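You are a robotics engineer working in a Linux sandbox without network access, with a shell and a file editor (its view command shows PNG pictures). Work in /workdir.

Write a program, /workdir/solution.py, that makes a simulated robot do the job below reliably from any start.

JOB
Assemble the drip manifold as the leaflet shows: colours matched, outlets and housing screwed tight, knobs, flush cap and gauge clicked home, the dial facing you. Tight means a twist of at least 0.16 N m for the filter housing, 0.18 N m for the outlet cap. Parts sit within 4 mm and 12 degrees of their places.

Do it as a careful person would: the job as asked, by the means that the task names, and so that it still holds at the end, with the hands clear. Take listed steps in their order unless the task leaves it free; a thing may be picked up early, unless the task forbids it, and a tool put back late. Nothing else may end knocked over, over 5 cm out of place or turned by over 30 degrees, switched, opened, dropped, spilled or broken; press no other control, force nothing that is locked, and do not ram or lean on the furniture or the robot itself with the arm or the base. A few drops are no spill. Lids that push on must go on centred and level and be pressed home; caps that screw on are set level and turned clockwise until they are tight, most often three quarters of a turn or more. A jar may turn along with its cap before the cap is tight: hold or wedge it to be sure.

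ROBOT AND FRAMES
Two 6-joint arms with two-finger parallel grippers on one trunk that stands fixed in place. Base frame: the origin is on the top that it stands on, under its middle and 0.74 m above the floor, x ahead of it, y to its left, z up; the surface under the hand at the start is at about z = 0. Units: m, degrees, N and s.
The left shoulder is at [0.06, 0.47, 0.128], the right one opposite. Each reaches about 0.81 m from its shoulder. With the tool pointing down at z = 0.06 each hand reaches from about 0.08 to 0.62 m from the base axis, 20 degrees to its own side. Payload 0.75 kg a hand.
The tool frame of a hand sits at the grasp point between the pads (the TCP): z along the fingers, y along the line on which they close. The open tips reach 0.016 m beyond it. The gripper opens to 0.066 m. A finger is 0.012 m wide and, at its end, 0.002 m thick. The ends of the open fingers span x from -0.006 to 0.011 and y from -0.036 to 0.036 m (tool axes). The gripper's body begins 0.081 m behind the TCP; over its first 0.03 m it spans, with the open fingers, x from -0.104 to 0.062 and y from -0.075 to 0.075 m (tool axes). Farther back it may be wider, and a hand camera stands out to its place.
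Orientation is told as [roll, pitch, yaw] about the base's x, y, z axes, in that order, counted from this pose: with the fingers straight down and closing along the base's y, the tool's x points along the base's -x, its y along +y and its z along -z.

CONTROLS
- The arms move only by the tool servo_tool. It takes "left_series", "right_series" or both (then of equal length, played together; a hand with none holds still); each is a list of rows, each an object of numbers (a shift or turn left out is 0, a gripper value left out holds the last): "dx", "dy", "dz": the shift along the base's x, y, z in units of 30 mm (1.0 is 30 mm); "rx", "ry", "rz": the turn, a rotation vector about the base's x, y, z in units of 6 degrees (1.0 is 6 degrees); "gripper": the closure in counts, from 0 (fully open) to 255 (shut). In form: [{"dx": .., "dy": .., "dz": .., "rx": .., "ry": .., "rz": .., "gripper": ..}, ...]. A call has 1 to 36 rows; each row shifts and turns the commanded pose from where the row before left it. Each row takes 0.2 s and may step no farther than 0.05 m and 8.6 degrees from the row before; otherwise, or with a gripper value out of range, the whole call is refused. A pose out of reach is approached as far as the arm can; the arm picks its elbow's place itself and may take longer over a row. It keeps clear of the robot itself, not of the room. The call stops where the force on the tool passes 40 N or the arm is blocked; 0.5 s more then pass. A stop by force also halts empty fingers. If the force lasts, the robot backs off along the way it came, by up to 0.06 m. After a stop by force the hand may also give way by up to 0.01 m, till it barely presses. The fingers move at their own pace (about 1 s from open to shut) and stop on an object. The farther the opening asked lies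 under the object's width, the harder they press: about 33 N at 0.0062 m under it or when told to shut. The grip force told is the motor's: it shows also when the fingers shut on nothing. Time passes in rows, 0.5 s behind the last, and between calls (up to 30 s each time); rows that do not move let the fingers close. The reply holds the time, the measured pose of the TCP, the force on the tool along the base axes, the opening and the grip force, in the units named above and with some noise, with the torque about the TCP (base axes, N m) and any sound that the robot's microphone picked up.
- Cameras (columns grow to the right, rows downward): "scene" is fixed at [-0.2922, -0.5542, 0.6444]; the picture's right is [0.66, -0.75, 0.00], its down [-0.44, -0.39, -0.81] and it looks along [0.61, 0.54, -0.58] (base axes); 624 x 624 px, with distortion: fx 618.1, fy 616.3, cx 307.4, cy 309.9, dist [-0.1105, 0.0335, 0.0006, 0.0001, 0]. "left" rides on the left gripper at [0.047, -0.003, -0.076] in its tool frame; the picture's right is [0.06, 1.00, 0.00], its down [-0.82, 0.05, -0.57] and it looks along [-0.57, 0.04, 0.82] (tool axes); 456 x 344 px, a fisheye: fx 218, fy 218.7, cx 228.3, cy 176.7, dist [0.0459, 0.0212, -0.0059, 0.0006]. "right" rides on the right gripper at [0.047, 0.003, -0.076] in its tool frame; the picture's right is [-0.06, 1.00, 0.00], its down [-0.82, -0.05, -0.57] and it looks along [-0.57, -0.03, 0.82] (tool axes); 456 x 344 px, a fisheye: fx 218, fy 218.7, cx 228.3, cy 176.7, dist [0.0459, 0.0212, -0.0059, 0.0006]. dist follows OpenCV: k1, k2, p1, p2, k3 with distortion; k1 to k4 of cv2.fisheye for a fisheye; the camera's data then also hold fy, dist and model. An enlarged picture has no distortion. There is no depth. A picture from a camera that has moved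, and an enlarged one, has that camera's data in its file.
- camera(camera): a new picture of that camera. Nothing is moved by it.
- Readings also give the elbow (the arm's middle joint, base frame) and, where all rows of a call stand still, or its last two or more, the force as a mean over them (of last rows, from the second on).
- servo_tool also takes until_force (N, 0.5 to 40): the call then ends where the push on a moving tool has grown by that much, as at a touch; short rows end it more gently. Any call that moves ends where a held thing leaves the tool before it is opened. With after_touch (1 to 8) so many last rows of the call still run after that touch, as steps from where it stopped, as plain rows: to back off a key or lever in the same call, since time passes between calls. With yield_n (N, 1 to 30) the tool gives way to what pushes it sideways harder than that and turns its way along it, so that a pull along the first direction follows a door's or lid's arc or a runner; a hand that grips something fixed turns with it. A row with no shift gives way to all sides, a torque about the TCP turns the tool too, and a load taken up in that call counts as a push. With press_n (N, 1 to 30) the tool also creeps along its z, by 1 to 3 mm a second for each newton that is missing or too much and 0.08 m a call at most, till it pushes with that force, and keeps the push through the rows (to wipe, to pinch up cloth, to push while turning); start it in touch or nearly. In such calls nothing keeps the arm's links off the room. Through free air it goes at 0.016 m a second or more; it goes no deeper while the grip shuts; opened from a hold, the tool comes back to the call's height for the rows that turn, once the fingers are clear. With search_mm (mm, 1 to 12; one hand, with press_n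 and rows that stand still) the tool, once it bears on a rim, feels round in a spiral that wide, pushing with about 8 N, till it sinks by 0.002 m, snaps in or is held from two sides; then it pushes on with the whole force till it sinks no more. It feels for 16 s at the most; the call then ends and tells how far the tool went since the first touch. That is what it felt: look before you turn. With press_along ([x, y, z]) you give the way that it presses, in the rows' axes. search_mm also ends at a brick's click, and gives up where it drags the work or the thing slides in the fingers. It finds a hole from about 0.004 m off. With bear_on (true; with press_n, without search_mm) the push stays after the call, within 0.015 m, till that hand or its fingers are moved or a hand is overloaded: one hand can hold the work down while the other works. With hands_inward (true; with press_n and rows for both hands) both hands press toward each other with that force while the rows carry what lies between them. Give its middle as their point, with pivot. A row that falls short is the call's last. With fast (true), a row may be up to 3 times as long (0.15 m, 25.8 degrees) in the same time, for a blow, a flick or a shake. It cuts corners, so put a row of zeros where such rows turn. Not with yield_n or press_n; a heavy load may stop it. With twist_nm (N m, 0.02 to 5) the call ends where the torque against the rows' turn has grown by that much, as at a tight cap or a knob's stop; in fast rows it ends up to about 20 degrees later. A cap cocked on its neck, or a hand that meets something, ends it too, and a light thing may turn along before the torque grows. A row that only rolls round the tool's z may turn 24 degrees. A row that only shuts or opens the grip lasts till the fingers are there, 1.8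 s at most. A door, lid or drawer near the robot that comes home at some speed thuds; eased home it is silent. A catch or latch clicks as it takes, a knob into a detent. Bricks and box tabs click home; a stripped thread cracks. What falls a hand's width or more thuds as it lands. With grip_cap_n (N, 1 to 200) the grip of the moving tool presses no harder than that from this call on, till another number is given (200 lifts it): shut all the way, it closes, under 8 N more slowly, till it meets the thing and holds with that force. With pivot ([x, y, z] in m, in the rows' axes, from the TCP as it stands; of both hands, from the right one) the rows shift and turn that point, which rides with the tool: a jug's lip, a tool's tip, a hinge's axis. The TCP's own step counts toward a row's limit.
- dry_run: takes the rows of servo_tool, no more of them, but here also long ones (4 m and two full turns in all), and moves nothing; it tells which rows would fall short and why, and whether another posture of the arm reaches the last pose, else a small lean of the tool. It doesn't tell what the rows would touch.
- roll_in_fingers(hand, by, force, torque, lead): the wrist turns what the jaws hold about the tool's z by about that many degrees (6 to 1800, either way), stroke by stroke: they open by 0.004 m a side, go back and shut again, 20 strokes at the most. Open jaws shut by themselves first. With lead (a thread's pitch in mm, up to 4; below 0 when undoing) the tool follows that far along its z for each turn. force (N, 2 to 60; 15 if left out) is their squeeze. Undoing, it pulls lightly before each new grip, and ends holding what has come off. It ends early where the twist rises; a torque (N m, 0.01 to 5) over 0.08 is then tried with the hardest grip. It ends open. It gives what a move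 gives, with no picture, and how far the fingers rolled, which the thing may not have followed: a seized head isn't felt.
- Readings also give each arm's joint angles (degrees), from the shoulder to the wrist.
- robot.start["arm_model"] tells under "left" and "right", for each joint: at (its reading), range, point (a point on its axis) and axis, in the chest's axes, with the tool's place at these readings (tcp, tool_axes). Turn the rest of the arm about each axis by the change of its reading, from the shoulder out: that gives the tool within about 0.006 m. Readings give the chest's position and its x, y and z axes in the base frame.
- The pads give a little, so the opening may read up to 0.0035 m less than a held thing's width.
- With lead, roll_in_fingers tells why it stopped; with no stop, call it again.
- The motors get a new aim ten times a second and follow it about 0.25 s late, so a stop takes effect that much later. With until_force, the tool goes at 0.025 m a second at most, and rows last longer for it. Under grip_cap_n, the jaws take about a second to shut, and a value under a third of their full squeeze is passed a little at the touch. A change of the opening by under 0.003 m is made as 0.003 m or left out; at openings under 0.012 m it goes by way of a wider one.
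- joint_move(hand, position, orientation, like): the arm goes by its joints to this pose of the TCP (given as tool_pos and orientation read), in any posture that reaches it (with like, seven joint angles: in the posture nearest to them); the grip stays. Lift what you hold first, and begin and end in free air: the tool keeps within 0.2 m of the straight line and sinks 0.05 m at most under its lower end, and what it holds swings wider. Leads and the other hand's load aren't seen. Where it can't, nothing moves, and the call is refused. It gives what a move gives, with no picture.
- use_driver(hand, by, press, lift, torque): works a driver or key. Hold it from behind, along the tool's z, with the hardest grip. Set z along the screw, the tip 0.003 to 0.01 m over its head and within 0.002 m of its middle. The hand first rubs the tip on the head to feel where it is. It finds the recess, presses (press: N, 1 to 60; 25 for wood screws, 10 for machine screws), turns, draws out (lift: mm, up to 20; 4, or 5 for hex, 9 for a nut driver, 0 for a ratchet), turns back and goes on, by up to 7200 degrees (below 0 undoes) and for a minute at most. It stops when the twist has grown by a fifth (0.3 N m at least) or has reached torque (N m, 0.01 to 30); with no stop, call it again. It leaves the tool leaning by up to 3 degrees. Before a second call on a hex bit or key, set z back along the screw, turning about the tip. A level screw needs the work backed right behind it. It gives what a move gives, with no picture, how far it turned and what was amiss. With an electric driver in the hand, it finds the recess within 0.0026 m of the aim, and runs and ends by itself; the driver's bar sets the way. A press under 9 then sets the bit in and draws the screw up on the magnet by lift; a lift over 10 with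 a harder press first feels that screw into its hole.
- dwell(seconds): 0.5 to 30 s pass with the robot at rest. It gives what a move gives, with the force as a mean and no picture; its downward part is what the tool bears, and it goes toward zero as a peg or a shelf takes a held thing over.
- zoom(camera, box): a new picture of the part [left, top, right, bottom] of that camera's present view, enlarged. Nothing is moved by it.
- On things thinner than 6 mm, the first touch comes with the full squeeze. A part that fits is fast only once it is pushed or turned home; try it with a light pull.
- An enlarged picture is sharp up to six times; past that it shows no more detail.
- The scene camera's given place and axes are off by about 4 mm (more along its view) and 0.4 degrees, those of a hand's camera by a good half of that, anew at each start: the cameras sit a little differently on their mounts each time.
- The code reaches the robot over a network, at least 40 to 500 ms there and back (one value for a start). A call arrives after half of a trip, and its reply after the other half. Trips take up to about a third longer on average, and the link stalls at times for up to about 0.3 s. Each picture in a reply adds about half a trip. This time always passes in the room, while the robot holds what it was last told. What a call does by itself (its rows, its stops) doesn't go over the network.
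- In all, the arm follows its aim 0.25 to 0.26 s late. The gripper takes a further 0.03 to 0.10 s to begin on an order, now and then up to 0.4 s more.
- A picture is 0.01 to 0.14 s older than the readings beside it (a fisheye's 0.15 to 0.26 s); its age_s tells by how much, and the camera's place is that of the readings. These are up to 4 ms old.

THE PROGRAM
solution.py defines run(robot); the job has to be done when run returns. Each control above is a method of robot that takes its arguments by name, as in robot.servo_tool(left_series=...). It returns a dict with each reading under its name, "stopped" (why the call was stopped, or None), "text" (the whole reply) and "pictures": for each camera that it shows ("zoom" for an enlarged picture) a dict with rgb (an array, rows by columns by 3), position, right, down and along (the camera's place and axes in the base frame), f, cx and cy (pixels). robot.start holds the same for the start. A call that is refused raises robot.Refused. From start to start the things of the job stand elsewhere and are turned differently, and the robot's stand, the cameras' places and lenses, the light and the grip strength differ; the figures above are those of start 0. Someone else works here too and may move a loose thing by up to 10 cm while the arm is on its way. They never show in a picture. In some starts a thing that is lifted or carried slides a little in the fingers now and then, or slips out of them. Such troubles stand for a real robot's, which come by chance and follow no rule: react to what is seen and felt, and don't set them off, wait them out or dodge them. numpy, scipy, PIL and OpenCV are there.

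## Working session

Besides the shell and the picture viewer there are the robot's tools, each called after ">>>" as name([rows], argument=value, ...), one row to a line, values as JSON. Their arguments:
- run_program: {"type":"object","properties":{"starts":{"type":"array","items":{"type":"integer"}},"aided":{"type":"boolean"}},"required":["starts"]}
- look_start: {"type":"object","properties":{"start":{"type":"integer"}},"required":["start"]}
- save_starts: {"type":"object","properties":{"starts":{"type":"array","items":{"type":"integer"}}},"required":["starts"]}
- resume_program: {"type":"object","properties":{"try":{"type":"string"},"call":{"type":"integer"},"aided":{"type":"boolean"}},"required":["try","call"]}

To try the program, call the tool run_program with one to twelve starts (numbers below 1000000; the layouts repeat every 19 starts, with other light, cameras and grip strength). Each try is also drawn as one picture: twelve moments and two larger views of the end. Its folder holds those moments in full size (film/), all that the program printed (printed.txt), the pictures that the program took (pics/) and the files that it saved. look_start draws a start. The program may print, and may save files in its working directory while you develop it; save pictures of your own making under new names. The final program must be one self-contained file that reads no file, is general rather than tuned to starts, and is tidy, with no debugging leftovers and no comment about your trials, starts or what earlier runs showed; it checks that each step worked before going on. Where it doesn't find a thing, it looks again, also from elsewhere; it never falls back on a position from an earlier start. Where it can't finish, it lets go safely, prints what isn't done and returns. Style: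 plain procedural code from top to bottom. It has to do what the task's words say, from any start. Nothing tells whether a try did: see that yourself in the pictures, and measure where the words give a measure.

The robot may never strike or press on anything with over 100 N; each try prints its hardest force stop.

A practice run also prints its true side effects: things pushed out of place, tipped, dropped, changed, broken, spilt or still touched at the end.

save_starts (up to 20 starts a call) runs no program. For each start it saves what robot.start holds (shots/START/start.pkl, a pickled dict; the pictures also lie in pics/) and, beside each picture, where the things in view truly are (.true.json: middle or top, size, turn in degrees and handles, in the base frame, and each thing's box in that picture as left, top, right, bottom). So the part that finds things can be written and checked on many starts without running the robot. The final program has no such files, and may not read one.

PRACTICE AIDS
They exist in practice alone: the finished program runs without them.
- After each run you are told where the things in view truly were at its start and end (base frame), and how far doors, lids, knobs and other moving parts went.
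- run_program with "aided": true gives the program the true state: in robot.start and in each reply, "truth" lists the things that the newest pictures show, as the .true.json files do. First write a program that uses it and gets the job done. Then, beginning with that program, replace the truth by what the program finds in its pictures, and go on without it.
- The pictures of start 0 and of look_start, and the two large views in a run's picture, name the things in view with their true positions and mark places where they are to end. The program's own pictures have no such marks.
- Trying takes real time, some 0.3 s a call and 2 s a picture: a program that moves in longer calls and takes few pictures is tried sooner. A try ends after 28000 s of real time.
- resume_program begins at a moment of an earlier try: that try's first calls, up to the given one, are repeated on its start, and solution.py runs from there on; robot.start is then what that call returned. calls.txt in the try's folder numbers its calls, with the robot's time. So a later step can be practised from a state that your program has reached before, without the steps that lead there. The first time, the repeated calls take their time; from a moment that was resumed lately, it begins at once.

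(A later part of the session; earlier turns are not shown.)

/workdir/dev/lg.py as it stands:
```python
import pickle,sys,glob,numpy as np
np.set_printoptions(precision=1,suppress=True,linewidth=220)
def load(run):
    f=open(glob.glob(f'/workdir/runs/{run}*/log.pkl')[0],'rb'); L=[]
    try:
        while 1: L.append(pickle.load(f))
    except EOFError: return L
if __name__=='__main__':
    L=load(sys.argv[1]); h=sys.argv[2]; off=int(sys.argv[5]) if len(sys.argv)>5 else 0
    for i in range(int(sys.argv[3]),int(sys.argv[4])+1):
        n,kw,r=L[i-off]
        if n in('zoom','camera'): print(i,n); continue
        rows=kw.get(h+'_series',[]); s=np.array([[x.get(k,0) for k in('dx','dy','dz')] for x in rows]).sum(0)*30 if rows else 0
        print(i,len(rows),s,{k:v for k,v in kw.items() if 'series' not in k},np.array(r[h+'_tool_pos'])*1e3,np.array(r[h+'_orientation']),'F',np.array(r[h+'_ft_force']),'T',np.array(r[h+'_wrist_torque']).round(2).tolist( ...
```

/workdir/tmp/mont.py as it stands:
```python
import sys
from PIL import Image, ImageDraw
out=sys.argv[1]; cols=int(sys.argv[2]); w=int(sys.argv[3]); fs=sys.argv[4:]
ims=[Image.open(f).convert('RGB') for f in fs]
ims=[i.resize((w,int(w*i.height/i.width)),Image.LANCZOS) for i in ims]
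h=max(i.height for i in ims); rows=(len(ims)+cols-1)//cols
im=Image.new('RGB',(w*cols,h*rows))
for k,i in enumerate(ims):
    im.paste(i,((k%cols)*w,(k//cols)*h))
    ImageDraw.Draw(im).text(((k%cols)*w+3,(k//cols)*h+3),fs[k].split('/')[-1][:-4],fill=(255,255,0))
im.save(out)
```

>>> run_program(starts=[53,55,58,59,60,61,63,65,68,69,70,73])

```text
start 53: the program ran to its end; ended at 1910 s after 895 calls; force stops 1, the hardest at 40 N; side effects: none; picture: runs/039_start53/film.png
truly, at the start (base frame, m): drip manifold middle [0.434, 0.036, 0.039], turned -90.0 degrees; filter screen middle [0.28, 0.126, 0.029], turned -175.0 degrees; flow insert middle [0.214, 0.098, 0.013], turned 170.0 degrees; line marker middle [0.401, -0.333, 0.056], turned -87.0 degrees; flow insert middle [0.242, 0.327, 0.013], turned 161.0 degrees; line marker middle [0.493, -0.328, 0.056], turned -87.0 degrees; flow insert middle [0.359, -0.246, 0.013], turned -166.0 degrees; line marker middle [0.355, -0.335, 0.056], turned -87.0 degrees; flow insert middle [0.317, 0.178, 0.013], turned 125.0 degrees; line marker middle [0.447, -0.331, 0.056], turned -87.0 degrees; filter housing middle [0.506, 0.318, 0.025], turned 41.0 degrees; flush cap middle [0.188, 0.274, 0.008], turned 12.0 degrees; pressure gauge middle [0.413, 0.428, 0.01], turned -68.0 degrees; outlet cap middle [0.302, 0.332, 0.021], turned -80.0 degrees; valve knob middle [0.193, 0.196, 0.008], turned -32.0 degrees; outlet cap middle [0.249, -0.07, 0.021], turned -172.0 degrees
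truly, at the end (base frame, m): drip manifold middle [0.443, 0.039, 0.039], turned -90.0 degrees; filter screen middle [0.454, 0.184, 0.087], turned -101.0 degrees; line marker middle [0.496, 0.061, 0.068], turned -90.0 degrees; line marker middle [0.495, -0.003, 0.068], turned -90.0 degrees; line marker middle [0.497, -0.067, 0.068], turned -90.0 degrees; line marker middle [0.496, -0.131, 0.068], turned -90.0 degrees; filter housing middle [0.454, 0.185, 0.097], turned 59.0 degrees; flush cap middle [0.454, 0.185, 0.129], turned 73.0 degrees; pressure gauge middle [0.454, 0.121, 0.092], turned -90.0 degrees; outlet cap middle [0.454, 0.061, 0.089], turned -63.0 degrees; valve knob middle [0.409, 0.061, 0.054], turned -16.0 degrees; outlet cap middle [0.454, -0.003, 0.089], turned 118.0 degrees; valve knob middle [0.409, -0.131, 0.054], turned -14.0 degrees; outlet cap middle [0.454, -0.067, 0.089], turned 169.0 degrees; valve knob middle [0.409, -0.003, 0.054], turned 153.0 degrees; outlet cap middle [0.454, -0.131, 0.089], turned -21.0 degrees
The manifold is assembled.

start 55: the program ran to its end; ended at 1486 s after 791 calls; force stops 0; side effects: none; picture: runs/039_start55/film.png
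truly, at the start (base frame, m): drip manifold middle [0.434, -0.002, 0.039], turned -90.0 degrees; filter screen middle [0.283, 0.048, 0.029], turned 173.0 degrees; flow insert middle [0.169, -0.101, 0.013], turned -105.0 degrees; line marker middle [0.369, -0.385, 0.056], turned -58.0 degrees; flow insert middle [0.294, 0.115, 0.013], turned -131.0 degrees; line marker middle [0.448, -0.337, 0.056], turned -58.0 degrees; flow insert middle [0.276, -0.133, 0.013], turned -94.0 degrees; line marker middle [0.33, -0.409, 0.056], turned -58.0 degrees; flow insert middle [0.23, 0.122, 0.013], turned -18.0 degrees; line marker middle [0.409, -0.361, 0.056], turned -58.0 degrees; filter housing middle [0.585, 0.28, 0.025], turned 94.0 degrees; flush cap middle [0.133, 0.153, 0.008], turned 37.0 degrees; pressure gauge middle [0.332, 0.353, 0.01], turned 39.0 degrees; outlet cap middle [0.336, 0.272, 0.021], turned 110.0 degrees; valve knob middle [0.15, -0.244, 0.008], turned 9.0 degrees; outlet cap middle [0.206, 0.066, 0.021], turned -161.0 degrees
truly, at the end (base frame, m): drip manifold middle [0.439, 0.001, 0.039], turned -91.0 degrees; filter screen middle [0.452, 0.147, 0.087], turned -131.0 degrees; line marker middle [0.492, 0.022, 0.068], turned -91.0 degrees; line marker middle [0.492, -0.042, 0.068], turned -90.0 degrees; line marker middle [0.491, -0.106, 0.068], turned -91.0 degrees; line marker middle [0.492, -0.169, 0.068], turned -91.0 degrees; filter housing middle [0.452, 0.147, 0.097], turned 75.0 degrees; flush cap middle [0.452, 0.147, 0.129], turned 108.0 degrees; pressure gauge middle [0.451, 0.083, 0.092], turned -92.0 degrees; outlet cap middle [0.45, 0.023, 0.089], turned 147.0 degrees; valve knob middle [0.404, -0.04, 0.054], turned -76.0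 degrees; outlet cap middle [0.448, -0.169, 0.089], turned 132.0 degrees; valve knob middle [0.405, 0.024, 0.054], turned -76.0 degrees; outlet cap middle [0.448, -0.105, 0.089], turned -26.0 degrees; valve knob middle [0.403, -0.168, 0.054], turned -137.0 degrees; outlet cap middle [0.449, -0.041, 0.089], turned -98.0 degrees
The manifold is assembled.

start 58: the program ran to its end; ended at 1725 s after 808 calls; force stops 0; side effects: none; picture: runs/039_start58/film.png
truly, at the start (base frame, m): drip manifold middle [0.409, -0.049, 0.039], turned -93.0 degrees; filter screen middle [0.19, 0.264, 0.029], turned 37.0 degrees; flow insert middle [0.41, 0.24, 0.013], turned -82.0 degrees; line marker middle [0.395, -0.376, 0.056], turned -104.0 degrees; flow insert middle [0.499, 0.397, 0.013], turned -147.0 degrees; line marker middle [0.485, -0.399, 0.056], turned -104.0 degrees; flow insert middle [0.171, 0.059, 0.013], turned 87.0 degrees; line marker middle [0.351, -0.365, 0.056], turned -104.0 degrees; flow insert middle [0.263, 0.103, 0.013], turned 46.0 degrees; line marker middle [0.44, -0.388, 0.056], turned -104.0 degrees; filter housing middle [0.318, 0.359, 0.025], turned -170.0 degrees; flush cap middle [0.564, 0.234, 0.008], turned 78.0 degrees; pressure gauge middle [0.537, 0.303, 0.01], turned -56.0 degrees; outlet cap middle [0.153, 0.16, 0.021], turned -104.0 degrees; valve knob middle [0.259, -0.151, 0.008], turned -165.0 degrees; outlet cap middle [0.28, 0.045, 0.021], turned 65.0 degrees
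truly, at the end (base frame, m): drip manifold middle [0.408, -0.048, 0.039], turned -92.0 degrees; filter screen middle [0.425, 0.098, 0.087], turned 98.0 degrees; line marker middle [0.465, -0.028, 0.068], turned -92.0 degrees; line marker middle [0.459, -0.092, 0.068], turned -92.0 degrees; line marker middle [0.46, -0.157, 0.068], turned -92.0 degrees; line marker middle [0.454, -0.22, 0.068], turned -92.0 degrees; filter housing middle [0.425, 0.098, 0.097], turned 27.0 degrees; flush cap middle [0.425, 0.098, 0.129], turned 102.0 degrees; pressure gauge middle [0.423, 0.034, 0.092], turned -93.0 degrees; outlet cap middle [0.413, -0.218, 0.089], turned 161.0 degrees; valve knob middle [0.373, -0.089, 0.054], turned 132.0 degrees; outlet cap middle [0.415, -0.154, 0.089], turned -15.0 degrees; valve knob middle [0.375, -0.025, 0.054], turned -68.0 degrees; outlet cap middle [0.418, -0.09, 0.089], turned -107.0 degrees; valve knob middle [0.368, -0.216, 0.054], turned 98.0 degrees; outlet cap middle [0.42, -0.026, 0.089], turned -68.0 degrees
the gauge is not where it was; trying again
the gauge is not where it was; trying again
what was taken for the gauge does not look like it; trying again
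The manifold is assembled.

start 59: the program ran to its end; ended at 2121 s after 1018 calls; force stops 0; side effects: none; picture: runs/039_start59/film.png
truly, at the start (base frame, m): drip manifold middle [0.434, -0.014, 0.039], turned -90.0 degrees; filter screen middle [0.309, -0.065, 0.029], turned -157.0 degrees; flow insert middle [0.287, -0.128, 0.013], turned -168.0 degrees; line marker middle [0.361, -0.35, 0.056], turned -96.0 degrees; flow insert middle [0.324, 0.037, 0.013], turned 118.0 degrees; line marker middle [0.453, -0.36, 0.056], turned -96.0 degrees; flow insert middle [0.128, -0.27, 0.013], turned 140.0 degrees; line marker middle [0.315, -0.345, 0.056], turned -96.0 degrees; flow insert middle [0.205, 0.251, 0.013], turned 134.0 degrees; line marker middle [0.407, -0.355, 0.056], turned -96.0 degrees; filter housing middle [0.509, 0.29, 0.025], turned 113.0 degrees; flush cap middle [0.105, 0.323, 0.008], turned -23.0 degrees; pressure gauge middle [0.217, 0.107, 0.01], turned 139.0 degrees; outlet cap middle [0.248, 0.358, 0.021], turned 163.0 degrees; valve knob middle [0.413, -0.479, 0.008], turned 91.0 degrees; outlet cap middle [0.124, 0.194, 0.021], turned -140.0 degrees
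truly, at the end (base frame, m): drip manifold middle [0.438, -0.006, 0.039], turned -92.0 degrees; filter screen middle [0.454, 0.14, 0.087], turned -100.0 degrees; line marker middle [0.361, -0.35, 0.056], turned -96.0 degrees; line marker middle [0.453, -0.36, 0.056], turned -96.0 degrees; line marker middle [0.315, -0.345, 0.056], turned -96.0 degrees; line marker middle [0.407, -0.355, 0.056], turned -96.0 degrees; filter housing middle [0.454, 0.14, 0.097], turned 88.0 degrees; flush cap middle [0.454, 0.14, 0.129], turned 50.0 degrees; pressure gauge middle [0.236, 0.105, 0.018], turned 178.0 degrees; outlet cap middle [0.449, 0.016, 0.089], turned -84.0 degrees; valve knob middle [0.4, -0.11, 0.054], turned 102.0 degrees; outlet cap middle [0.442, -0.176, 0.089], turned 108.0 degrees; valve knob middle [0.402, -0.047, 0.054], turned -104.0 degrees; outlet cap middle [0.447, -0.048, 0.089], turned 115.0 degrees; valve knob middle [0.397, -0.174, 0.054], turned 51.0 degrees; outlet cap middle [0.444, -0.112, 0.089], turned 1.0 degrees
the gauge left the fingers; trying again
what was taken for the gauge does not look like it; trying again
what was taken for the gauge does not look like it; trying again
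the gauge is not where it was; trying again
what was taken for the gauge does not look like it; trying again
the gauge is not where it was; trying again
the gauge is not where it was; trying again
the gauge is not where it was; trying again
what was taken for the gauge does not look like it; trying again
the fingers did not get hold of the gauge; trying again
the gauge is not where it was; trying again
the gauge is not where it was; trying again
what was taken for the gauge does not look like it; trying again
what was taken for the gauge does not look like it; trying again
the gauge is not where it was; trying again
the gauge is not where it was; trying again
Giving up: the gauge could not be fitted.
Not done: gauge, green marker, orange marker, blue marker, red marker.

start 60: the program ran to its end; ended at 1628 s after 857 calls; force stops 0; side effects: none; picture: runs/039_start60/film.png
truly, at the start (base frame, m): drip manifold middle [0.416, 0.012, 0.039], turned -91.0 degrees; filter screen middle [0.196, 0.237, 0.029], turned 50.0 degrees; flow insert middle [0.301, -0.092, 0.013], turned -123.0 degrees; line marker middle [0.289, -0.354, 0.056], turned -86.0 degrees; flow insert middle [0.363, 0.295, 0.013], turned -71.0 degrees; line marker middle [0.381, -0.347, 0.056], turned -86.0 degrees; flow insert middle [0.306, -0.03, 0.013], turned -68.0 degrees; line marker middle [0.243, -0.357, 0.056], turned -86.0 degrees; flow insert middle [0.239, -0.251, 0.013], turned 1.0 degrees; line marker middle [0.335, -0.35, 0.056], turned -86.0 degrees; filter housing middle [0.443, 0.295, 0.025], turned -140.0 degrees; flush cap middle [0.535, 0.313, 0.008], turned 105.0 degrees; pressure gauge middle [0.182, -0.175, 0.01], turned 156.0 degrees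; outlet cap middle [0.089, 0.3, 0.021], turned -8.0 degrees; valve knob middle [0.193, -0.077, 0.008], turned 14.0 degrees; outlet cap middle [0.282, 0.298, 0.021], turned -127.0 degrees
truly, at the end (base frame, m): drip manifold middle [0.417, 0.015, 0.039], turned -91.0 degrees; filter screen middle [0.43, 0.161, 0.087], turned 108.0 degrees; line marker middle [0.47, 0.036, 0.068], turned -91.0 degrees; line marker middle [0.468, -0.028, 0.068], turned -91.0 degrees; line marker middle [0.468, -0.092, 0.068], turned -91.0 degrees; line marker middle [0.465, -0.156, 0.068], turned -91.0 degrees; filter housing middle [0.431, 0.161, 0.097], turned 43.0 degrees; flush cap middle [0.431, 0.161, 0.129], turned 120.0 degrees; pressure gauge middle [0.429, 0.097, 0.092], turned -91.0 degrees; outlet cap middle [0.428, 0.037, 0.089], turned -148.0 degrees; valve knob middle [0.382, -0.026, 0.054], turned -61.0 degrees; outlet cap middle [0.424, -0.155, 0.089], turned 110.0 degrees; valve knob middle [0.381, -0.09, 0.054], turned 75.0 degrees; outlet cap middle [0.427, -0.027, 0.089], turned -61.0 degrees; valve knob middle [0.383, 0.038, 0.054], turned 111.0 degrees; outlet cap middle [0.426, -0.091, 0.089], turned -57.0 degrees
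the hand cannot get at the housing; trying again
The manifold is assembled.

start 61: the program ran to its end; ended at 1749 s after 854 calls; force stops 0; side effects: none; picture: runs/039_start61/film.png
truly, at the start (base frame, m): drip manifold middle [0.434, -0.014, 0.039], turned -90.0 degrees; filter screen middle [0.472, 0.343, 0.029], turned 84.0 degrees; flow insert middle [0.361, 0.244, 0.013], turned 173.0 degrees; line marker middle [0.369, -0.366, 0.056], turned -103.0 degrees; flow insert middle [0.238, -0.027, 0.013], turned -17.0 degrees; line marker middle [0.458, -0.386, 0.056], turned -103.0 degrees; flow insert middle [0.321, -0.23, 0.013], turned 59.0 degrees; line marker middle [0.324, -0.356, 0.056], turned -103.0 degrees; flow insert middle [0.074, 0.057, 0.013], turned -135.0 degrees; line marker middle [0.414, -0.376, 0.056], turned -103.0 degrees; filter housing middle [0.359, 0.35, 0.025], turned -20.0 degrees; flush cap middle [0.499, 0.249, 0.008], turned -115.0 degrees; pressure gauge middle [0.192, 0.283, 0.01], turned 55.0 degrees; outlet cap middle [0.298, 0.07, 0.021], turned -132.0 degrees; valve knob middle [0.286, -0.001, 0.008], turned 25.0 degrees; outlet cap middle [0.234, 0.034, 0.021], turned -86.0 degrees
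truly, at the end (base frame, m): drip manifold middle [0.435, -0.011, 0.039], turned -90.0 degrees; filter screen middle [0.446, 0.136, 0.087], turned 101.0 degrees; line marker middle [0.488, 0.011, 0.068], turned -90.0 degrees; line marker middle [0.487, -0.053, 0.068], turned -90.0 degrees; line marker middle [0.488, -0.117, 0.068], turned -90.0 degrees; line marker middle [0.487, -0.181, 0.068], turned -90.0 degrees; filter housing middle [0.447, 0.135, 0.097], turned 46.0 degrees; flush cap middle [0.447, 0.135, 0.129], turned -114.0 degrees; pressure gauge middle [0.446, 0.071, 0.092], turned -91.0 degrees; outlet cap middle [0.446, 0.011, 0.089], turned -92.0 degrees; valve knob middle [0.401, 0.012, 0.054], turned 15.0 degrees; outlet cap middle [0.445, -0.181, 0.089], turned -178.0 degrees; valve knob middle [0.401, -0.052, 0.054], turned 139.0 degrees; outlet cap middle [0.445, -0.117, 0.089], turned -110.0 degrees; valve knob middle [0.4, -0.116, 0.054], turned -164.0 degrees; outlet cap middle [0.446, -0.053, 0.089], turned -96.0 degrees
The manifold is assembled.

start 63: the program ran to its end; ended at 1581 s after 819 calls; force stops 0; side effects: none; picture: runs/039_start63/film.png
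truly, at the start (base frame, m): drip manifold middle [0.384, 0.036, 0.039], turned -90.0 degrees; filter screen middle [0.39, 0.42, 0.029], turned -110.0 degrees; flow insert middle [0.202, -0.142, 0.013], turned 159.0 degrees; line marker middle [0.385, -0.297, 0.056], turned -89.0 degrees; flow insert middle [0.15, 0.213, 0.013], turned 104.0 degrees; line marker middle [0.477, -0.295, 0.056], turned -89.0 degrees; flow insert middle [0.196, 0.108, 0.013], turned 169.0 degrees; line marker middle [0.339, -0.298, 0.056], turned -89.0 degrees; flow insert middle [0.229, 0.318, 0.013], turned -103.0 degrees; line marker middle [0.431, -0.296, 0.056], turned -89.0 degrees; filter housing middle [0.219, 0.419, 0.025], turned -102.0 degrees; flush cap middle [0.274, 0.117, 0.008], turned -87.0 degrees; pressure gauge middle [0.122, 0.306, 0.01], turned 143.0 degrees; outlet cap middle [0.067, 0.219, 0.021], turned 160.0 degrees; valve knob middle [0.256, -0.147, 0.008], turned -158.0 degrees; outlet cap middle [0.264, 0.044, 0.021], turned -109.0 degrees
truly, at the end (base frame, m): drip manifold middle [0.379, 0.033, 0.039], turned -91.0 degrees; filter screen middle [0.393, 0.18, 0.087], turned -99.0 degrees; line marker middle [0.432, 0.054, 0.068], turned -91.0 degrees; line marker middle [0.431, -0.01, 0.068], turned -91.0 degrees; line marker middle [0.432, -0.074, 0.068], turned -91.0 degrees; line marker middle [0.428, -0.138, 0.068], turned -91.0 degrees; filter housing middle [0.393, 0.179, 0.097], turned -16.0 degrees; flush cap middle [0.393, 0.179, 0.129], turned -58.0 degrees; pressure gauge middle [0.392, 0.115, 0.092], turned -92.0 degrees; outlet cap middle [0.39, 0.055, 0.089], turned -131.0 degrees; valve knob middle [0.341, -0.136, 0.054], turned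 168.0 degrees; outlet cap middle [0.386, -0.137, 0.089], turned 176.0 degrees; valve knob middle [0.344, -0.008, 0.054], turned 105.0 degrees; outlet cap middle [0.389, -0.009, 0.089], turned 120.0 degrees; valve knob middle [0.346, 0.056, 0.054], turned -55.0 degrees; outlet cap middle [0.388, -0.073, 0.089], turned 134.0 degrees
what was taken for the cap does not look like it; trying again
the hand cannot get at the housing; trying again
The manifold is assembled.

start 65: the program ran to its end; ended at 1507 s after 812 calls; force stops 0; side effects: none; picture: runs/039_start65/film.png
truly, at the start (base frame, m): drip manifold middle [0.367, 0.038, 0.039], turned -90.0 degrees; filter screen middle [0.217, 0.165, 0.029], turned -34.0 degrees; flow insert middle [0.117, 0.172, 0.013], turned 124.0 degrees; line marker middle [0.308, -0.231, 0.056], turned -86.0 degrees; flow insert middle [0.249, 0.45, 0.013], turned 170.0 degrees; line marker middle [0.4, -0.225, 0.056], turned -86.0 degrees; flow insert middle [0.103, 0.121, 0.013], turned 106.0 degrees; line marker middle [0.262, -0.234, 0.056], turned -86.0 degrees; flow insert middle [0.088, 0.293, 0.013], turned -70.0 degrees; line marker middle [0.354, -0.228, 0.056], turned -86.0 degrees; filter housing middle [0.456, 0.335, 0.025], turned -97.0 degrees; flush cap middle [0.17, 0.373, 0.008], turned -43.0 degrees; pressure gauge middle [0.001, 0.166, 0.01], turned -13.0 degrees; outlet cap middle [0.246, 0.075, 0.021], turned 43.0 degrees; valve knob middle [0.099, 0.073, 0.008], turned -90.0 degrees; outlet cap middle [0.353, 0.349, 0.021], turned 149.0 degrees
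truly, at the end (base frame, m): drip manifold middle [0.372, 0.043, 0.039], turned -90.0 degrees; filter screen middle [0.383, 0.189, 0.087], turned 25.0 degrees; line marker middle [0.426, 0.065, 0.068], turned -90.0 degrees; line marker middle [0.426, 0.001, 0.068], turned -90.0 degrees; line marker middle [0.426, -0.063, 0.068], turned -90.0 degrees; line marker middle [0.426, -0.127, 0.068], turned -90.0 degrees; filter housing middle [0.383, 0.189, 0.097], turned -60.0 degrees; flush cap middle [0.383, 0.189, 0.129], turned 3.0 degrees; pressure gauge middle [0.383, 0.125, 0.092], turned -91.0 degrees; outlet cap middle [0.384, -0.127, 0.089], turned -155.0 degrees; valve knob middle [0.338, 0.065, 0.054], turned 14.0 degrees; outlet cap middle [0.383, 0.065, 0.089], turned 160.0 degrees; valve knob middle [0.339, -0.063, 0.054], turned -102.0 degrees; outlet cap middle [0.383, 0.001, 0.089], turned 73.0 degrees; valve knob middle [0.338, 0.001, 0.054], turned -129.0 degrees; outlet cap middle [0.384, -0.063, 0.089], turned -165.0 degrees
The manifold is assembled.

start 68: the program ran to its end; ended at 1488 s after 817 calls; force stops 0; side effects: none; picture: runs/039_start68/film.png
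truly, at the start (base frame, m): drip manifold middle [0.365, -0.009, 0.039], turned -90.0 degrees; filter screen middle [0.307, 0.332, 0.029], turned -48.0 degrees; flow insert middle [0.238, -0.045, 0.013], turned -36.0 degrees; line marker middle [0.32, -0.374, 0.056], turned -93.0 degrees; flow insert middle [0.394, 0.249, 0.013], turned 4.0 degrees; line marker middle [0.412, -0.379, 0.056], turned -93.0 degrees; flow insert middle [0.307, -0.301, 0.013], turned 22.0 degrees; line marker middle [0.274, -0.371, 0.056], turned -93.0 degrees; flow insert middle [0.138, 0.299, 0.013], turned -29.0 degrees; line marker middle [0.366, -0.376, 0.056], turned -93.0 degrees; filter housing middle [0.381, 0.352, 0.025], turned -79.0 degrees; flush cap middle [0.159, -0.069, 0.008], turned 120.0 degrees; pressure gauge middle [0.229, 0.254, 0.01], turned -131.0 degrees; outlet cap middle [0.243, -0.171, 0.021], turned 110.0 degrees; valve knob middle [0.118, -0.222, 0.008], turned -105.0 degrees; outlet cap middle [0.129, 0.11, 0.021], turned -46.0 degrees
truly, at the end (base frame, m): drip manifold middle [0.364, -0.007, 0.039], turned -91.0 degrees; filter screen middle [0.377, 0.139, 0.087], turned -16.0 degrees; line marker middle [0.418, 0.014, 0.068], turned -90.0 degrees; line marker middle [0.418, -0.05, 0.068], turned -90.0 degrees; line marker middle [0.417, -0.114, 0.068], turned -90.0 degrees; line marker middle [0.418, -0.178, 0.068], turned -91.0 degrees; filter housing middle [0.377, 0.139, 0.097], turned 1.0 degrees; flush cap middle [0.377, 0.139, 0.129], turned -166.0 degrees; pressure gauge middle [0.376, 0.075, 0.092], turned -91.0 degrees; outlet cap middle [0.374, -0.113, 0.089], turned -72.0 degrees; valve knob middle [0.33, -0.049, 0.054], turned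 180.0 degrees; outlet cap middle [0.375, 0.015, 0.089], turned 17.0 degrees; valve knob middle [0.329, -0.113, 0.054], turned -50.0 degrees; outlet cap middle [0.375, -0.049, 0.089], turned -17.0 degrees; valve knob middle [0.33, 0.015, 0.054], turned -27.0 degrees; outlet cap middle [0.374, -0.177, 0.089], turned 99.0 degrees
The manifold is assembled.

start 69: the program ran to its end; ended at 1755 s after 867 calls; force stops 0; side effects: none; picture: runs/039_start69/film.png
truly, at the start (base frame, m): drip manifold middle [0.433, -0.082, 0.039], turned -88.0 degrees; filter screen middle [0.496, 0.231, 0.029], turned -94.0 degrees; flow insert middle [0.229, -0.081, 0.013], turned -128.0 degrees; line marker middle [0.308, -0.367, 0.056], turned -99.0 degrees; flow insert middle [0.082, 0.15, 0.013], turned -79.0 degrees; line marker middle [0.399, -0.381, 0.056], turned -99.0 degrees; flow insert middle [0.192, -0.333, 0.013], turned -92.0 degrees; line marker middle [0.262, -0.36, 0.056], turned -99.0 degrees; flow insert middle [0.319, -0.235, 0.013], turned -129.0 degrees; line marker middle [0.353, -0.374, 0.056], turned -99.0 degrees; filter housing middle [0.241, 0.047, 0.025], turned 84.0 degrees; flush cap middle [0.321, 0.096, 0.008], turned -62.0 degrees; pressure gauge middle [0.278, 0.342, 0.01], turned 67.0 degrees; outlet cap middle [0.297, -0.033, 0.021], turned -109.0 degrees; valve knob middle [0.141, -0.194, 0.008], turned -177.0 degrees; outlet cap middle [0.147, 0.173, 0.021], turned 96.0 degrees
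truly, at the end (base frame, m): drip manifold middle [0.44, -0.081, 0.039], turned -90.0 degrees; filter screen middle [0.453, 0.065, 0.087], turned -66.0 degrees; line marker middle [0.494, -0.06, 0.068], turned -91.0 degrees; line marker middle [0.494, -0.124, 0.068], turned -90.0 degrees; line marker middle [0.493, -0.188, 0.068], turned -90.0 degrees; line marker middle [0.491, -0.252, 0.068], turned -90.0 degrees; filter housing middle [0.453, 0.065, 0.097], turned -52.0 degrees; flush cap middle [0.453, 0.065, 0.129], turned -3.0 degrees; pressure gauge middle [0.452, 0.001, 0.092], turned -90.0 degrees; outlet cap middle [0.451, -0.187, 0.089], turned 150.0 degrees; valve knob middle [0.407, -0.059, 0.054], turned 106.0 degrees; outlet cap middle [0.45, -0.251, 0.089], turned 0.0 degrees; valve knob middle [0.406, -0.123, 0.054], turned -164.0 degrees; outlet cap middle [0.451, -0.123, 0.089], turned -3.0 degrees; valve knob middle [0.405, -0.251, 0.054], turned -136.0 degrees; outlet cap middle [0.452, -0.059, 0.089], turned 139.0 degrees
The manifold is assembled.

start 70: the program ran to its end; ended at 1615 s after 870 calls; force stops 0; side effects: none; picture: runs/039_start70/film.png
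truly, at the start (base frame, m): drip manifold middle [0.434, -0.014, 0.039], turned -90.0 degrees; filter screen middle [0.177, 0.208, 0.029], turned -157.0 degrees; flow insert middle [0.288, -0.066, 0.013], turned -93.0 degrees; line marker middle [0.47, -0.379, 0.056], turned -86.0 degrees; flow insert middle [0.181, -0.108, 0.013], turned 130.0 degrees; line marker middle [0.562, -0.373, 0.056], turned -86.0 degrees; flow insert middle [0.199, -0.218, 0.013], turned 57.0 degrees; line marker middle [0.424, -0.382, 0.056], turned -86.0 degrees; flow insert middle [0.322, -0.338, 0.013], turned -147.0 degrees; line marker middle [0.516, -0.376, 0.056], turned -86.0 degrees; filter housing middle [0.241, 0.365, 0.025], turned -37.0 degrees; flush cap middle [0.471, 0.388, 0.008], turned 178.0 degrees; pressure gauge middle [0.099, 0.131, 0.01], turned -81.0 degrees; outlet cap middle [0.317, -0.13, 0.021], turned -148.0 degrees; valve knob middle [0.185, 0.11, 0.008], turned -58.0 degrees; outlet cap middle [0.487, 0.285, 0.021], turned -133.0 degrees
truly, at the end (base frame, m): drip manifold middle [0.43, -0.015, 0.039], turned -91.0 degrees; filter screen middle [0.443, 0.131, 0.087], turned -99.0 degrees; line marker middle [0.485, 0.006, 0.068], turned -91.0 degrees; line marker middle [0.483, -0.058, 0.068], turned -91.0 degrees; line marker middle [0.482, -0.122, 0.068], turned -91.0 degrees; line marker middle [0.482, -0.186, 0.068], turned -91.0 degrees; filter housing middle [0.444, 0.131, 0.097], turned -35.0 degrees; flush cap middle [0.444, 0.131, 0.129], turned 103.0 degrees; pressure gauge middle [0.443, 0.067, 0.092], turned -90.0 degrees; outlet cap middle [0.44, -0.121, 0.089], turned 163.0 degrees; valve knob middle [0.397, 0.008, 0.054], turned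 0.0 degrees; outlet cap middle [0.442, 0.007, 0.089], turned -137.0 degrees; valve knob middle [0.396, -0.056, 0.054], turned -135.0 degrees; outlet cap middle [0.439, -0.185, 0.089], turned -160.0 degrees; valve knob middle [0.394, -0.184, 0.054], turned -109.0 degrees; outlet cap middle [0.441, -0.057, 0.089], turned -178.0 degrees
what was taken for the knob does not look like it; trying again
The manifold is assembled.

start 73: the program ran to its end; ended at 1786 s after 890 calls; force stops 0; side effects: none; picture: runs/039_start73/film.png
truly, at the start (base frame, m): drip manifold middle [0.434, -0.014, 0.039], turned -90.0 degrees; filter screen middle [0.2, 0.152, 0.029], turned -56.0 degrees; flow insert middle [0.377, 0.377, 0.013], turned -104.0 degrees; line marker middle [0.321, -0.38, 0.056], turned -78.0 degrees; flow insert middle [0.243, 0.044, 0.013], turned 91.0 degrees; line marker middle [0.411, -0.36, 0.056], turned -78.0 degrees; flow insert middle [0.267, -0.116, 0.013], turned 160.0 degrees; line marker middle [0.276, -0.39, 0.056], turned -78.0 degrees; flow insert middle [0.145, 0.035, 0.013], turned 130.0 degrees; line marker middle [0.366, -0.37, 0.056], turned -78.0 degrees; filter housing middle [0.189, 0.373, 0.025], turned 57.0 degrees; flush cap middle [0.388, 0.3, 0.008], turned 109.0 degrees; pressure gauge middle [0.317, 0.408, 0.01], turned 10.0 degrees; outlet cap middle [0.219, -0.033, 0.021], turned 18.0 degrees; valve knob middle [0.37, -0.297, 0.008], turned 134.0 degrees; outlet cap middle [0.138, 0.183, 0.021], turned -154.0 degrees
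truly, at the end (base frame, m): drip manifold middle [0.429, -0.012, 0.039], turned -90.0 degrees; filter screen middle [0.44, 0.135, 0.087], turned 18.0 degrees; line marker middle [0.485, 0.01, 0.068], turned -90.0 degrees; line marker middle [0.482, -0.054, 0.068], turned -90.0 degrees; line marker middle [0.482, -0.118, 0.068], turned -90.0 degrees; line marker middle [0.483, -0.182, 0.068], turned -90.0 degrees; filter housing middle [0.44, 0.134, 0.097], turned 14.0 degrees; flush cap middle [0.44, 0.134, 0.129], turned 138.0 degrees; pressure gauge middle [0.44, 0.07, 0.092], turned -90.0 degrees; outlet cap middle [0.44, -0.054, 0.089], turned -60.0 degrees; valve knob middle [0.395, -0.118, 0.054], turned 13.0 degrees; outlet cap middle [0.44, 0.01, 0.089], turned -91.0 degrees; valve knob middle [0.395, 0.01, 0.054], turned -167.0 degrees; outlet cap middle [0.44, -0.118, 0.089], turned 37.0 degrees; valve knob middle [0.395, -0.182, 0.054], turned 166.0 degrees; outlet cap middle [0.44, -0.182, 0.089], turned -164.0 degrees
the knob is not where it was; trying again
what was taken for the knob does not look like it; trying again
The manifold is assembled.
```

```bash
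cd /workdir; awk '/STEP 15/,0' runs/039_start59/dev.txt | cut -c1-200 | grep -v board | head -70; ls runs/039_start59/ov | grep gauge | tr '\n' ' '
```

```text
#686 CHECKPOINT STEP 15 gauge t 1665 cpu 54
#686 TAKE None gauge left [0.19 0.08 0.01] cost 23.51 tilts 37.50 52.50 room 7.05 t 1380.30
#689 gauge flipped False
#689 look 0.93 likeness 0.98 1.00
#689 miss [ -2.43  -2.59 -57.91] [-0.93  0.55  0.17]
#691 look 0.98 likeness 0.90 1.00
#691 miss [ 1.19 -0.78 -1.29] [-0.05  0.19 -0.01]
#692 shut t 1392.60 F [ 1.57 -0.16  8.67] T [ 0.18  0.17 -0.14] open 42.50 32.90
#693    reply: stopped in row 6 (left hand): the held thing left the tool; the commanded pose is now the measured one | heard None []
#693 TROUBLE the gauge left the fingers
#693 CHECKPOINT trouble t 1678 cpu 56
#697 things  rack[ 0.39 -0.35]/0/1.70  stand[0.27 0.2 ]/0/1.03  knob[0.23 0.09]/90/0.57  flush cap[0.22 0.08]/0/0.48
#699 things  rack[ 0.39 -0.35]/0/1.70  stand[0.27 0.2 ]/0/1.03  gauge[0.2  0.08]/90/0.94
#699 TAKE None gauge left [0.2  0.08 0.01] cost 21.01 tilts 45.00 45.00 room 9.91 t 1407.00
#702 gauge flipped False
#702 look 0.02 likeness 0.69 1.00
#702 TROUBLE what was taken for the gauge does not look like it
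#702 CHECKPOINT trouble t 1694 cpu 58
#706 things  rack[ 0.39 -0.35]/0/1.70  stand[0.27 0.2 ]/0/1.03  knob[0.25 0.11]/0/0.77  flush cap[0.22 0.09]/0/0.72
#708 things  rack[ 0.39 -0.35]/0/1.70  stand[0.27 0.2 ]/0/1.03  knob[0.25 0.11]/0/0.77  flush cap[0.22 0.09]/0/0.72
#710 things  rack[ 0.39 -0.35]/0/1.70  stand[0.27 0.2 ]/0/1.03  knob[0.25 0.11]/0/0.77  flush cap[0.22 0.09]/0/0.72
#712 things  rack[ 0.39 -0.35]/0/1.70  stand[0.27 0.2 ]/0/1.03  knob[0.25 0.11]/0/0.77  flush cap[0.22 0.09]/0/0.72
#714 things  rack[ 0.39 -0.35]/0/1.70  stand[0.27 0.2 ]/0/1.03  knob[0.25 0.11]/0/0.77  flush cap[0.22 0.09]/0/0.72
#716 things  rack[ 0.39 -0.35]/0/1.70  stand[0.27 0.2 ]/0/1.03  knob[0.25 0.11]/0/0.77  flush cap[0.22 0.09]/0/0.72
#718 things  rack[ 0.39 -0.35]/0/1.70  stand[0.27 0.2 ]/0/1.03  knob[0.25 0.11]/0/0.77  flush cap[0.22 0.09]/0/0.72
#721 things  rack[ 0.39 -0.35]/0/1.70  stand[0.27 0.2 ]/0/1.03  knob[0.25 0.11]/0/0.77  flush cap[0.22 0.09]/0/0.72
#724 things  rack[ 0.39 -0.35]/0/1.70  stand[0.27 0.2 ]/0/1.03  gauge[0.21 0.07]/90/0.80
#724 TAKE None gauge left [0.21 0.07 0.01] cost 29.15 tilts 45.00 45.00 room 9.91 t 1463.60
#727 gauge flipped False
#727 look 0.09 likeness 0.68 1.00
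#727 TROUBLE what was taken for the gauge does not look like it
#727 CHECKPOINT trouble t 1740 cpu 63
#731 things  rack[ 0.39 -0.35]/0/1.70  stand[0.27 0.2 ]/0/1.03  gauge[0.21 0.08]/90/0.83
#731 TAKE None gauge left [0.21 0.08 0.01] cost 1.14 tilts 0.00 0.00 room 12.00 t 1480.60
#733 TROUBLE the gauge is not where it was
#733 CHECKPOINT trouble t 1756 cpu 66
#737 things  rack[ 0.39 -0.35]/0/1.70  stand[0.27 0.2 ]/0/1.03  knob[0.23 0.1 ]/0/0.81
#739 things  rack[ 0.39 -0.35]/0/1.70  stand[0.27 0.2 ]/0/1.03  knob[0.23 0.1 ]/0/0.81  knob[0.24 0.12]/0/0.72
#741 things  rack[ 0.39 -0.35]/0/1.70  stand[0.27 0.2 ]/0/1.03  knob[0.23 0.1 ]/0/0.81  knob[0.23 0.12]/0/0.74  flush cap[0.21 0.08]/90/0.46
#743 things  rack[ 0.39 -0.35]/0/1.70  stand[0.27 0.2 ]/0/1.03  knob[0.23 0.1 ]/0/0.81  knob[0.23 0.12]/0/0.74  flush cap[0.21 0.08]/90/0.46
#746 things  rack[ 0.39 -0.35]/0/1.70  stand[0.27 0.2 ]/0/1.03  knob[0.23 0.1 ]/0/0.81  knob[0.23 0.12]/0/0.74  flush cap[0.22 0.09]/0/0.63
#749 things  rack[ 0.39 -0.35]/0/1.70  stand[0.27 0.2 ]/0/1.03  knob[0.23 0.1 ]/0/0.81  knob[0.23 0.12]/0/0.74  flush cap[0.22 0.09]/0/0.63
#752 things  rack[ 0.39 -0.35]/0/1.70  stand[0.27 0.2 ]/0/1.03  knob[0.23 0.1 ]/0/0.81  knob[0.23 0.12]/0/0.74  flush cap[0.22 0.09]/0/0.63
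#755 things  rack[ 0.39 -0.35]/0/1.70  stand[0.27 0.2 ]/0/1.03  knob[0.23 0.1 ]/0/0.81  knob[0.23 0.12]/0/0.74  flush cap[0.22 0.09]/0/0.63
#757 things  rack[ 0.39 -0.35]/0/1.70  stand[0.27 0.2 ]/0/1.03  knob[0.23 0.1 ]/0/0.81  knob[0.23 0.12]/0/0.74  flush cap[0.22 0.09]/0/0.63
#759 things  rack[ 0.39 -0.35]/0/1.70  stand[0.27 0.2 ]/0/1.03  gauge[0.2  0.08]/90/0.93
#759 TAKE None gauge left [0.2  0.08 0.01] cost 28.85 tilts 45.00 45.00 room 9.91 t 1547.70
#762 gauge flipped False
#762 look 0.08 likeness 0.67 1.00
#762 TROUBLE what was taken for the gauge does not look like it
#762 CHECKPOINT trouble t 1808 cpu 71
#766 things  rack[ 0.39 -0.35]/0/1.70  stand[0.27 0.2 ]/0/1.03  knob[0.25 0.1 ]/0/0.77
#768 things  rack[ 0.39 -0.35]/0/1.70  stand[0.27 0.2 ]/0/1.03  knob[0.25 0.1 ]/0/0.77
#770 things  rack[ 0.39 -0.35]/0/1.70  stand[0.27 0.2 ]/0/1.03  knob[0.25 0.1 ]/0/0.77
#772 things  rack[ 0.39 -0.35]/0/1.70  stand[0.27 0.2 ]/0/1.03  knob[0.25 0.1 ]/0/0.77
#774 things  rack[ 0.39 -0.35]/0/1.70  stand[0.27 0.2 ]/0/1.03  knob[0.25 0.1 ]/0/0.77  flush cap[0.22 0.08]/0/0.46
#776 things  rack[ 0.39 -0.35]/0/1.70  stand[0.27 0.2 ]/0/1.03  knob[0.25 0.1 ]/0/0.77  flush cap[0.22 0.08]/0/0.46
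#778 things  rack[ 0.39 -0.35]/0/1.70  stand[0.27 0.2 ]/0/1.03  knob[0.25 0.1 ]/0/0.77  flush cap[0.22 0.08]/0/0.46
#781 things  rack[ 0.39 -0.35]/0/1.70  stand[0.27 0.2 ]/0/1.03  knob[0.25 0.1 ]/0/0.77  flush cap[0.22 0.09]/0/0.62
#784 things  rack[ 0.39 -0.35]/0/1.70  stand[0.27 0.2 ]/0/1.03  knob[0.25 0.1 ]/0/0.77  flush cap[0.22 0.09]/0/0.62
#786 things  rack[ 0.39 -0.35]/0/1.70  stand[0.27 0.2 ]/0/1.03  gauge[0.2  0.07]/90/0.80
#786 TAKE None gauge left [0.2  0.07 0.01] cost 1.47 tilts 0.00 0.00 room 12.00 t 1608.40
#788 TROUBLE the gauge is not where it was
#788 CHECKPOINT trouble t 1854 cpu 77
#792 things  rack[ 0.39 -0.35]/0/1.70  stand[0.27 0.2 ]/0/1.03  knob[0.25 0.11]/0/0.86  flush cap[0.22 0.09]/0/0.82
#794 things  rack[ 0.39 -0.35]/0/1.70  stand[0.27 0.2 ]/0/1.03  knob[0.25 0.11]/0/0.86  flush cap[0.22 0.09]/0/0.82
#796 things  rack[ 0.39 -0.35]/0/1.70  stand[0.27 0.2 ]/0/1.03  knob[0.25 0.11]/0/0.86  flush cap[0.22 0.09]/0/0.82
#798 things  rack[ 0.39 -0.35]/0/1.70  stand[0.27 0.2 ]/0/1.03  knob[0.25 0.11]/0/0.86  flush cap[0.22 0.09]/0/0.82
#800 things  rack[ 0.39 -0.35]/0/1.70  stand[0.27 0.2 ]/0/1.03  gauge[0.2  0.08]/90/0.91
#800 TAKE None gauge right [0.2  0.08 0.01] cost 1.77 tilts 7.50 7.50 room 12.00 t 1632.90
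0688_hover_gauge.jpg 0689_look_gauge.jpg 0691_look_gauge.jpg 0701_hover_gauge.jpg 0702_look_gauge.jpg 0726_hover_gauge.jpg 0727_look_gauge.jpg 0733_hover_gauge.jpg 0761_hover_gauge.jpg 0762_look_gauge.jpg 0788_hover_gauge.jpg 0803_hover_gauge.jpg 0839_hover_gauge.jpg 0850_hover_gauge.jpg 0851_look_gauge.jpg 0869_hover_gauge.jpg 0870_look_gauge.jpg 0872_look_gauge.jpg 0885_hover_gauge.jpg 0889_hover_gauge.jpg 0893_hover_gauge.jpg 0894_look_gauge.jpg 0916_hover_gauge.jpg 0917_look_gauge.jpg 0933_hover_gauge.jpg 1014_hover_gauge.jpg 
```

```bash
cd /workdir; O=runs/039_start59/ov; python tmp/mont.py tmp/m.png 4 400 $O/0689_look_gauge.jpg $O/0691_look_gauge.jpg $O/0701_hover_gauge.jpg $O/0702_look_gauge.jpg $O/0727_look_gauge.jpg $O/0733_hover_gauge.jpg $O/0788_hover_gauge.jpg $O/0851_look_gauge.jpg $O/0870_look_gauge.jpg $O/0872_look_gauge.jpg $O/0894_look_gauge.jpg $O/0917_look_gauge.jpg; python dev/lg.py 039_start59 left 690 696
```

```text
690 11 [ -2.   -0.8 -57.7] {} [224.2 120.5  13.8] [   0.7  -36.3 -131.5] F [ 2.6 -2.7  4.9] T [0.13, 0.25, -0.22] 0.0636  
691 zoom
692 1 [0 0 0] {} [223.8 120.7  13.6] [   0.6  -36.7 -130.9] F [ 0.9 -0.1  9. ] T [0.18, 0.17, -0.14] 0.0425  
693 6 [ 6.5 -7.3 69.5] {} [228.9 117.5  66.4] [   1.9  -36.1 -131.6] F [-1.1  2.4 -1.2] T [-0.08, 0.01, 0.06] 0.0 stopped in row 6 (left hand): the held thing left  
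694 1 [0 0 0] {} [229.  117.1  67.1] [   2.   -36.3 -131.7] F [-2.4  1.6 -0.4] T [0.02, -0.28, 0.16] 0.0551  
695 6 [ 1.9 -1.1 71. ] {} [229.8 117.2 126.8] [   2.4  -35.9 -131.3] F [-0.3  0.8 -8. ] T [-0.18, -0.2, 0.29] 0.0551  
696 28 [-11.8  64.   63.9] {} [221.2 178.2 195. ] [-1.1 22.2 30. ] F [ 1.  -1.8 -6.7] T [-0.25, -0.13, 0.14] 0.0659  
```

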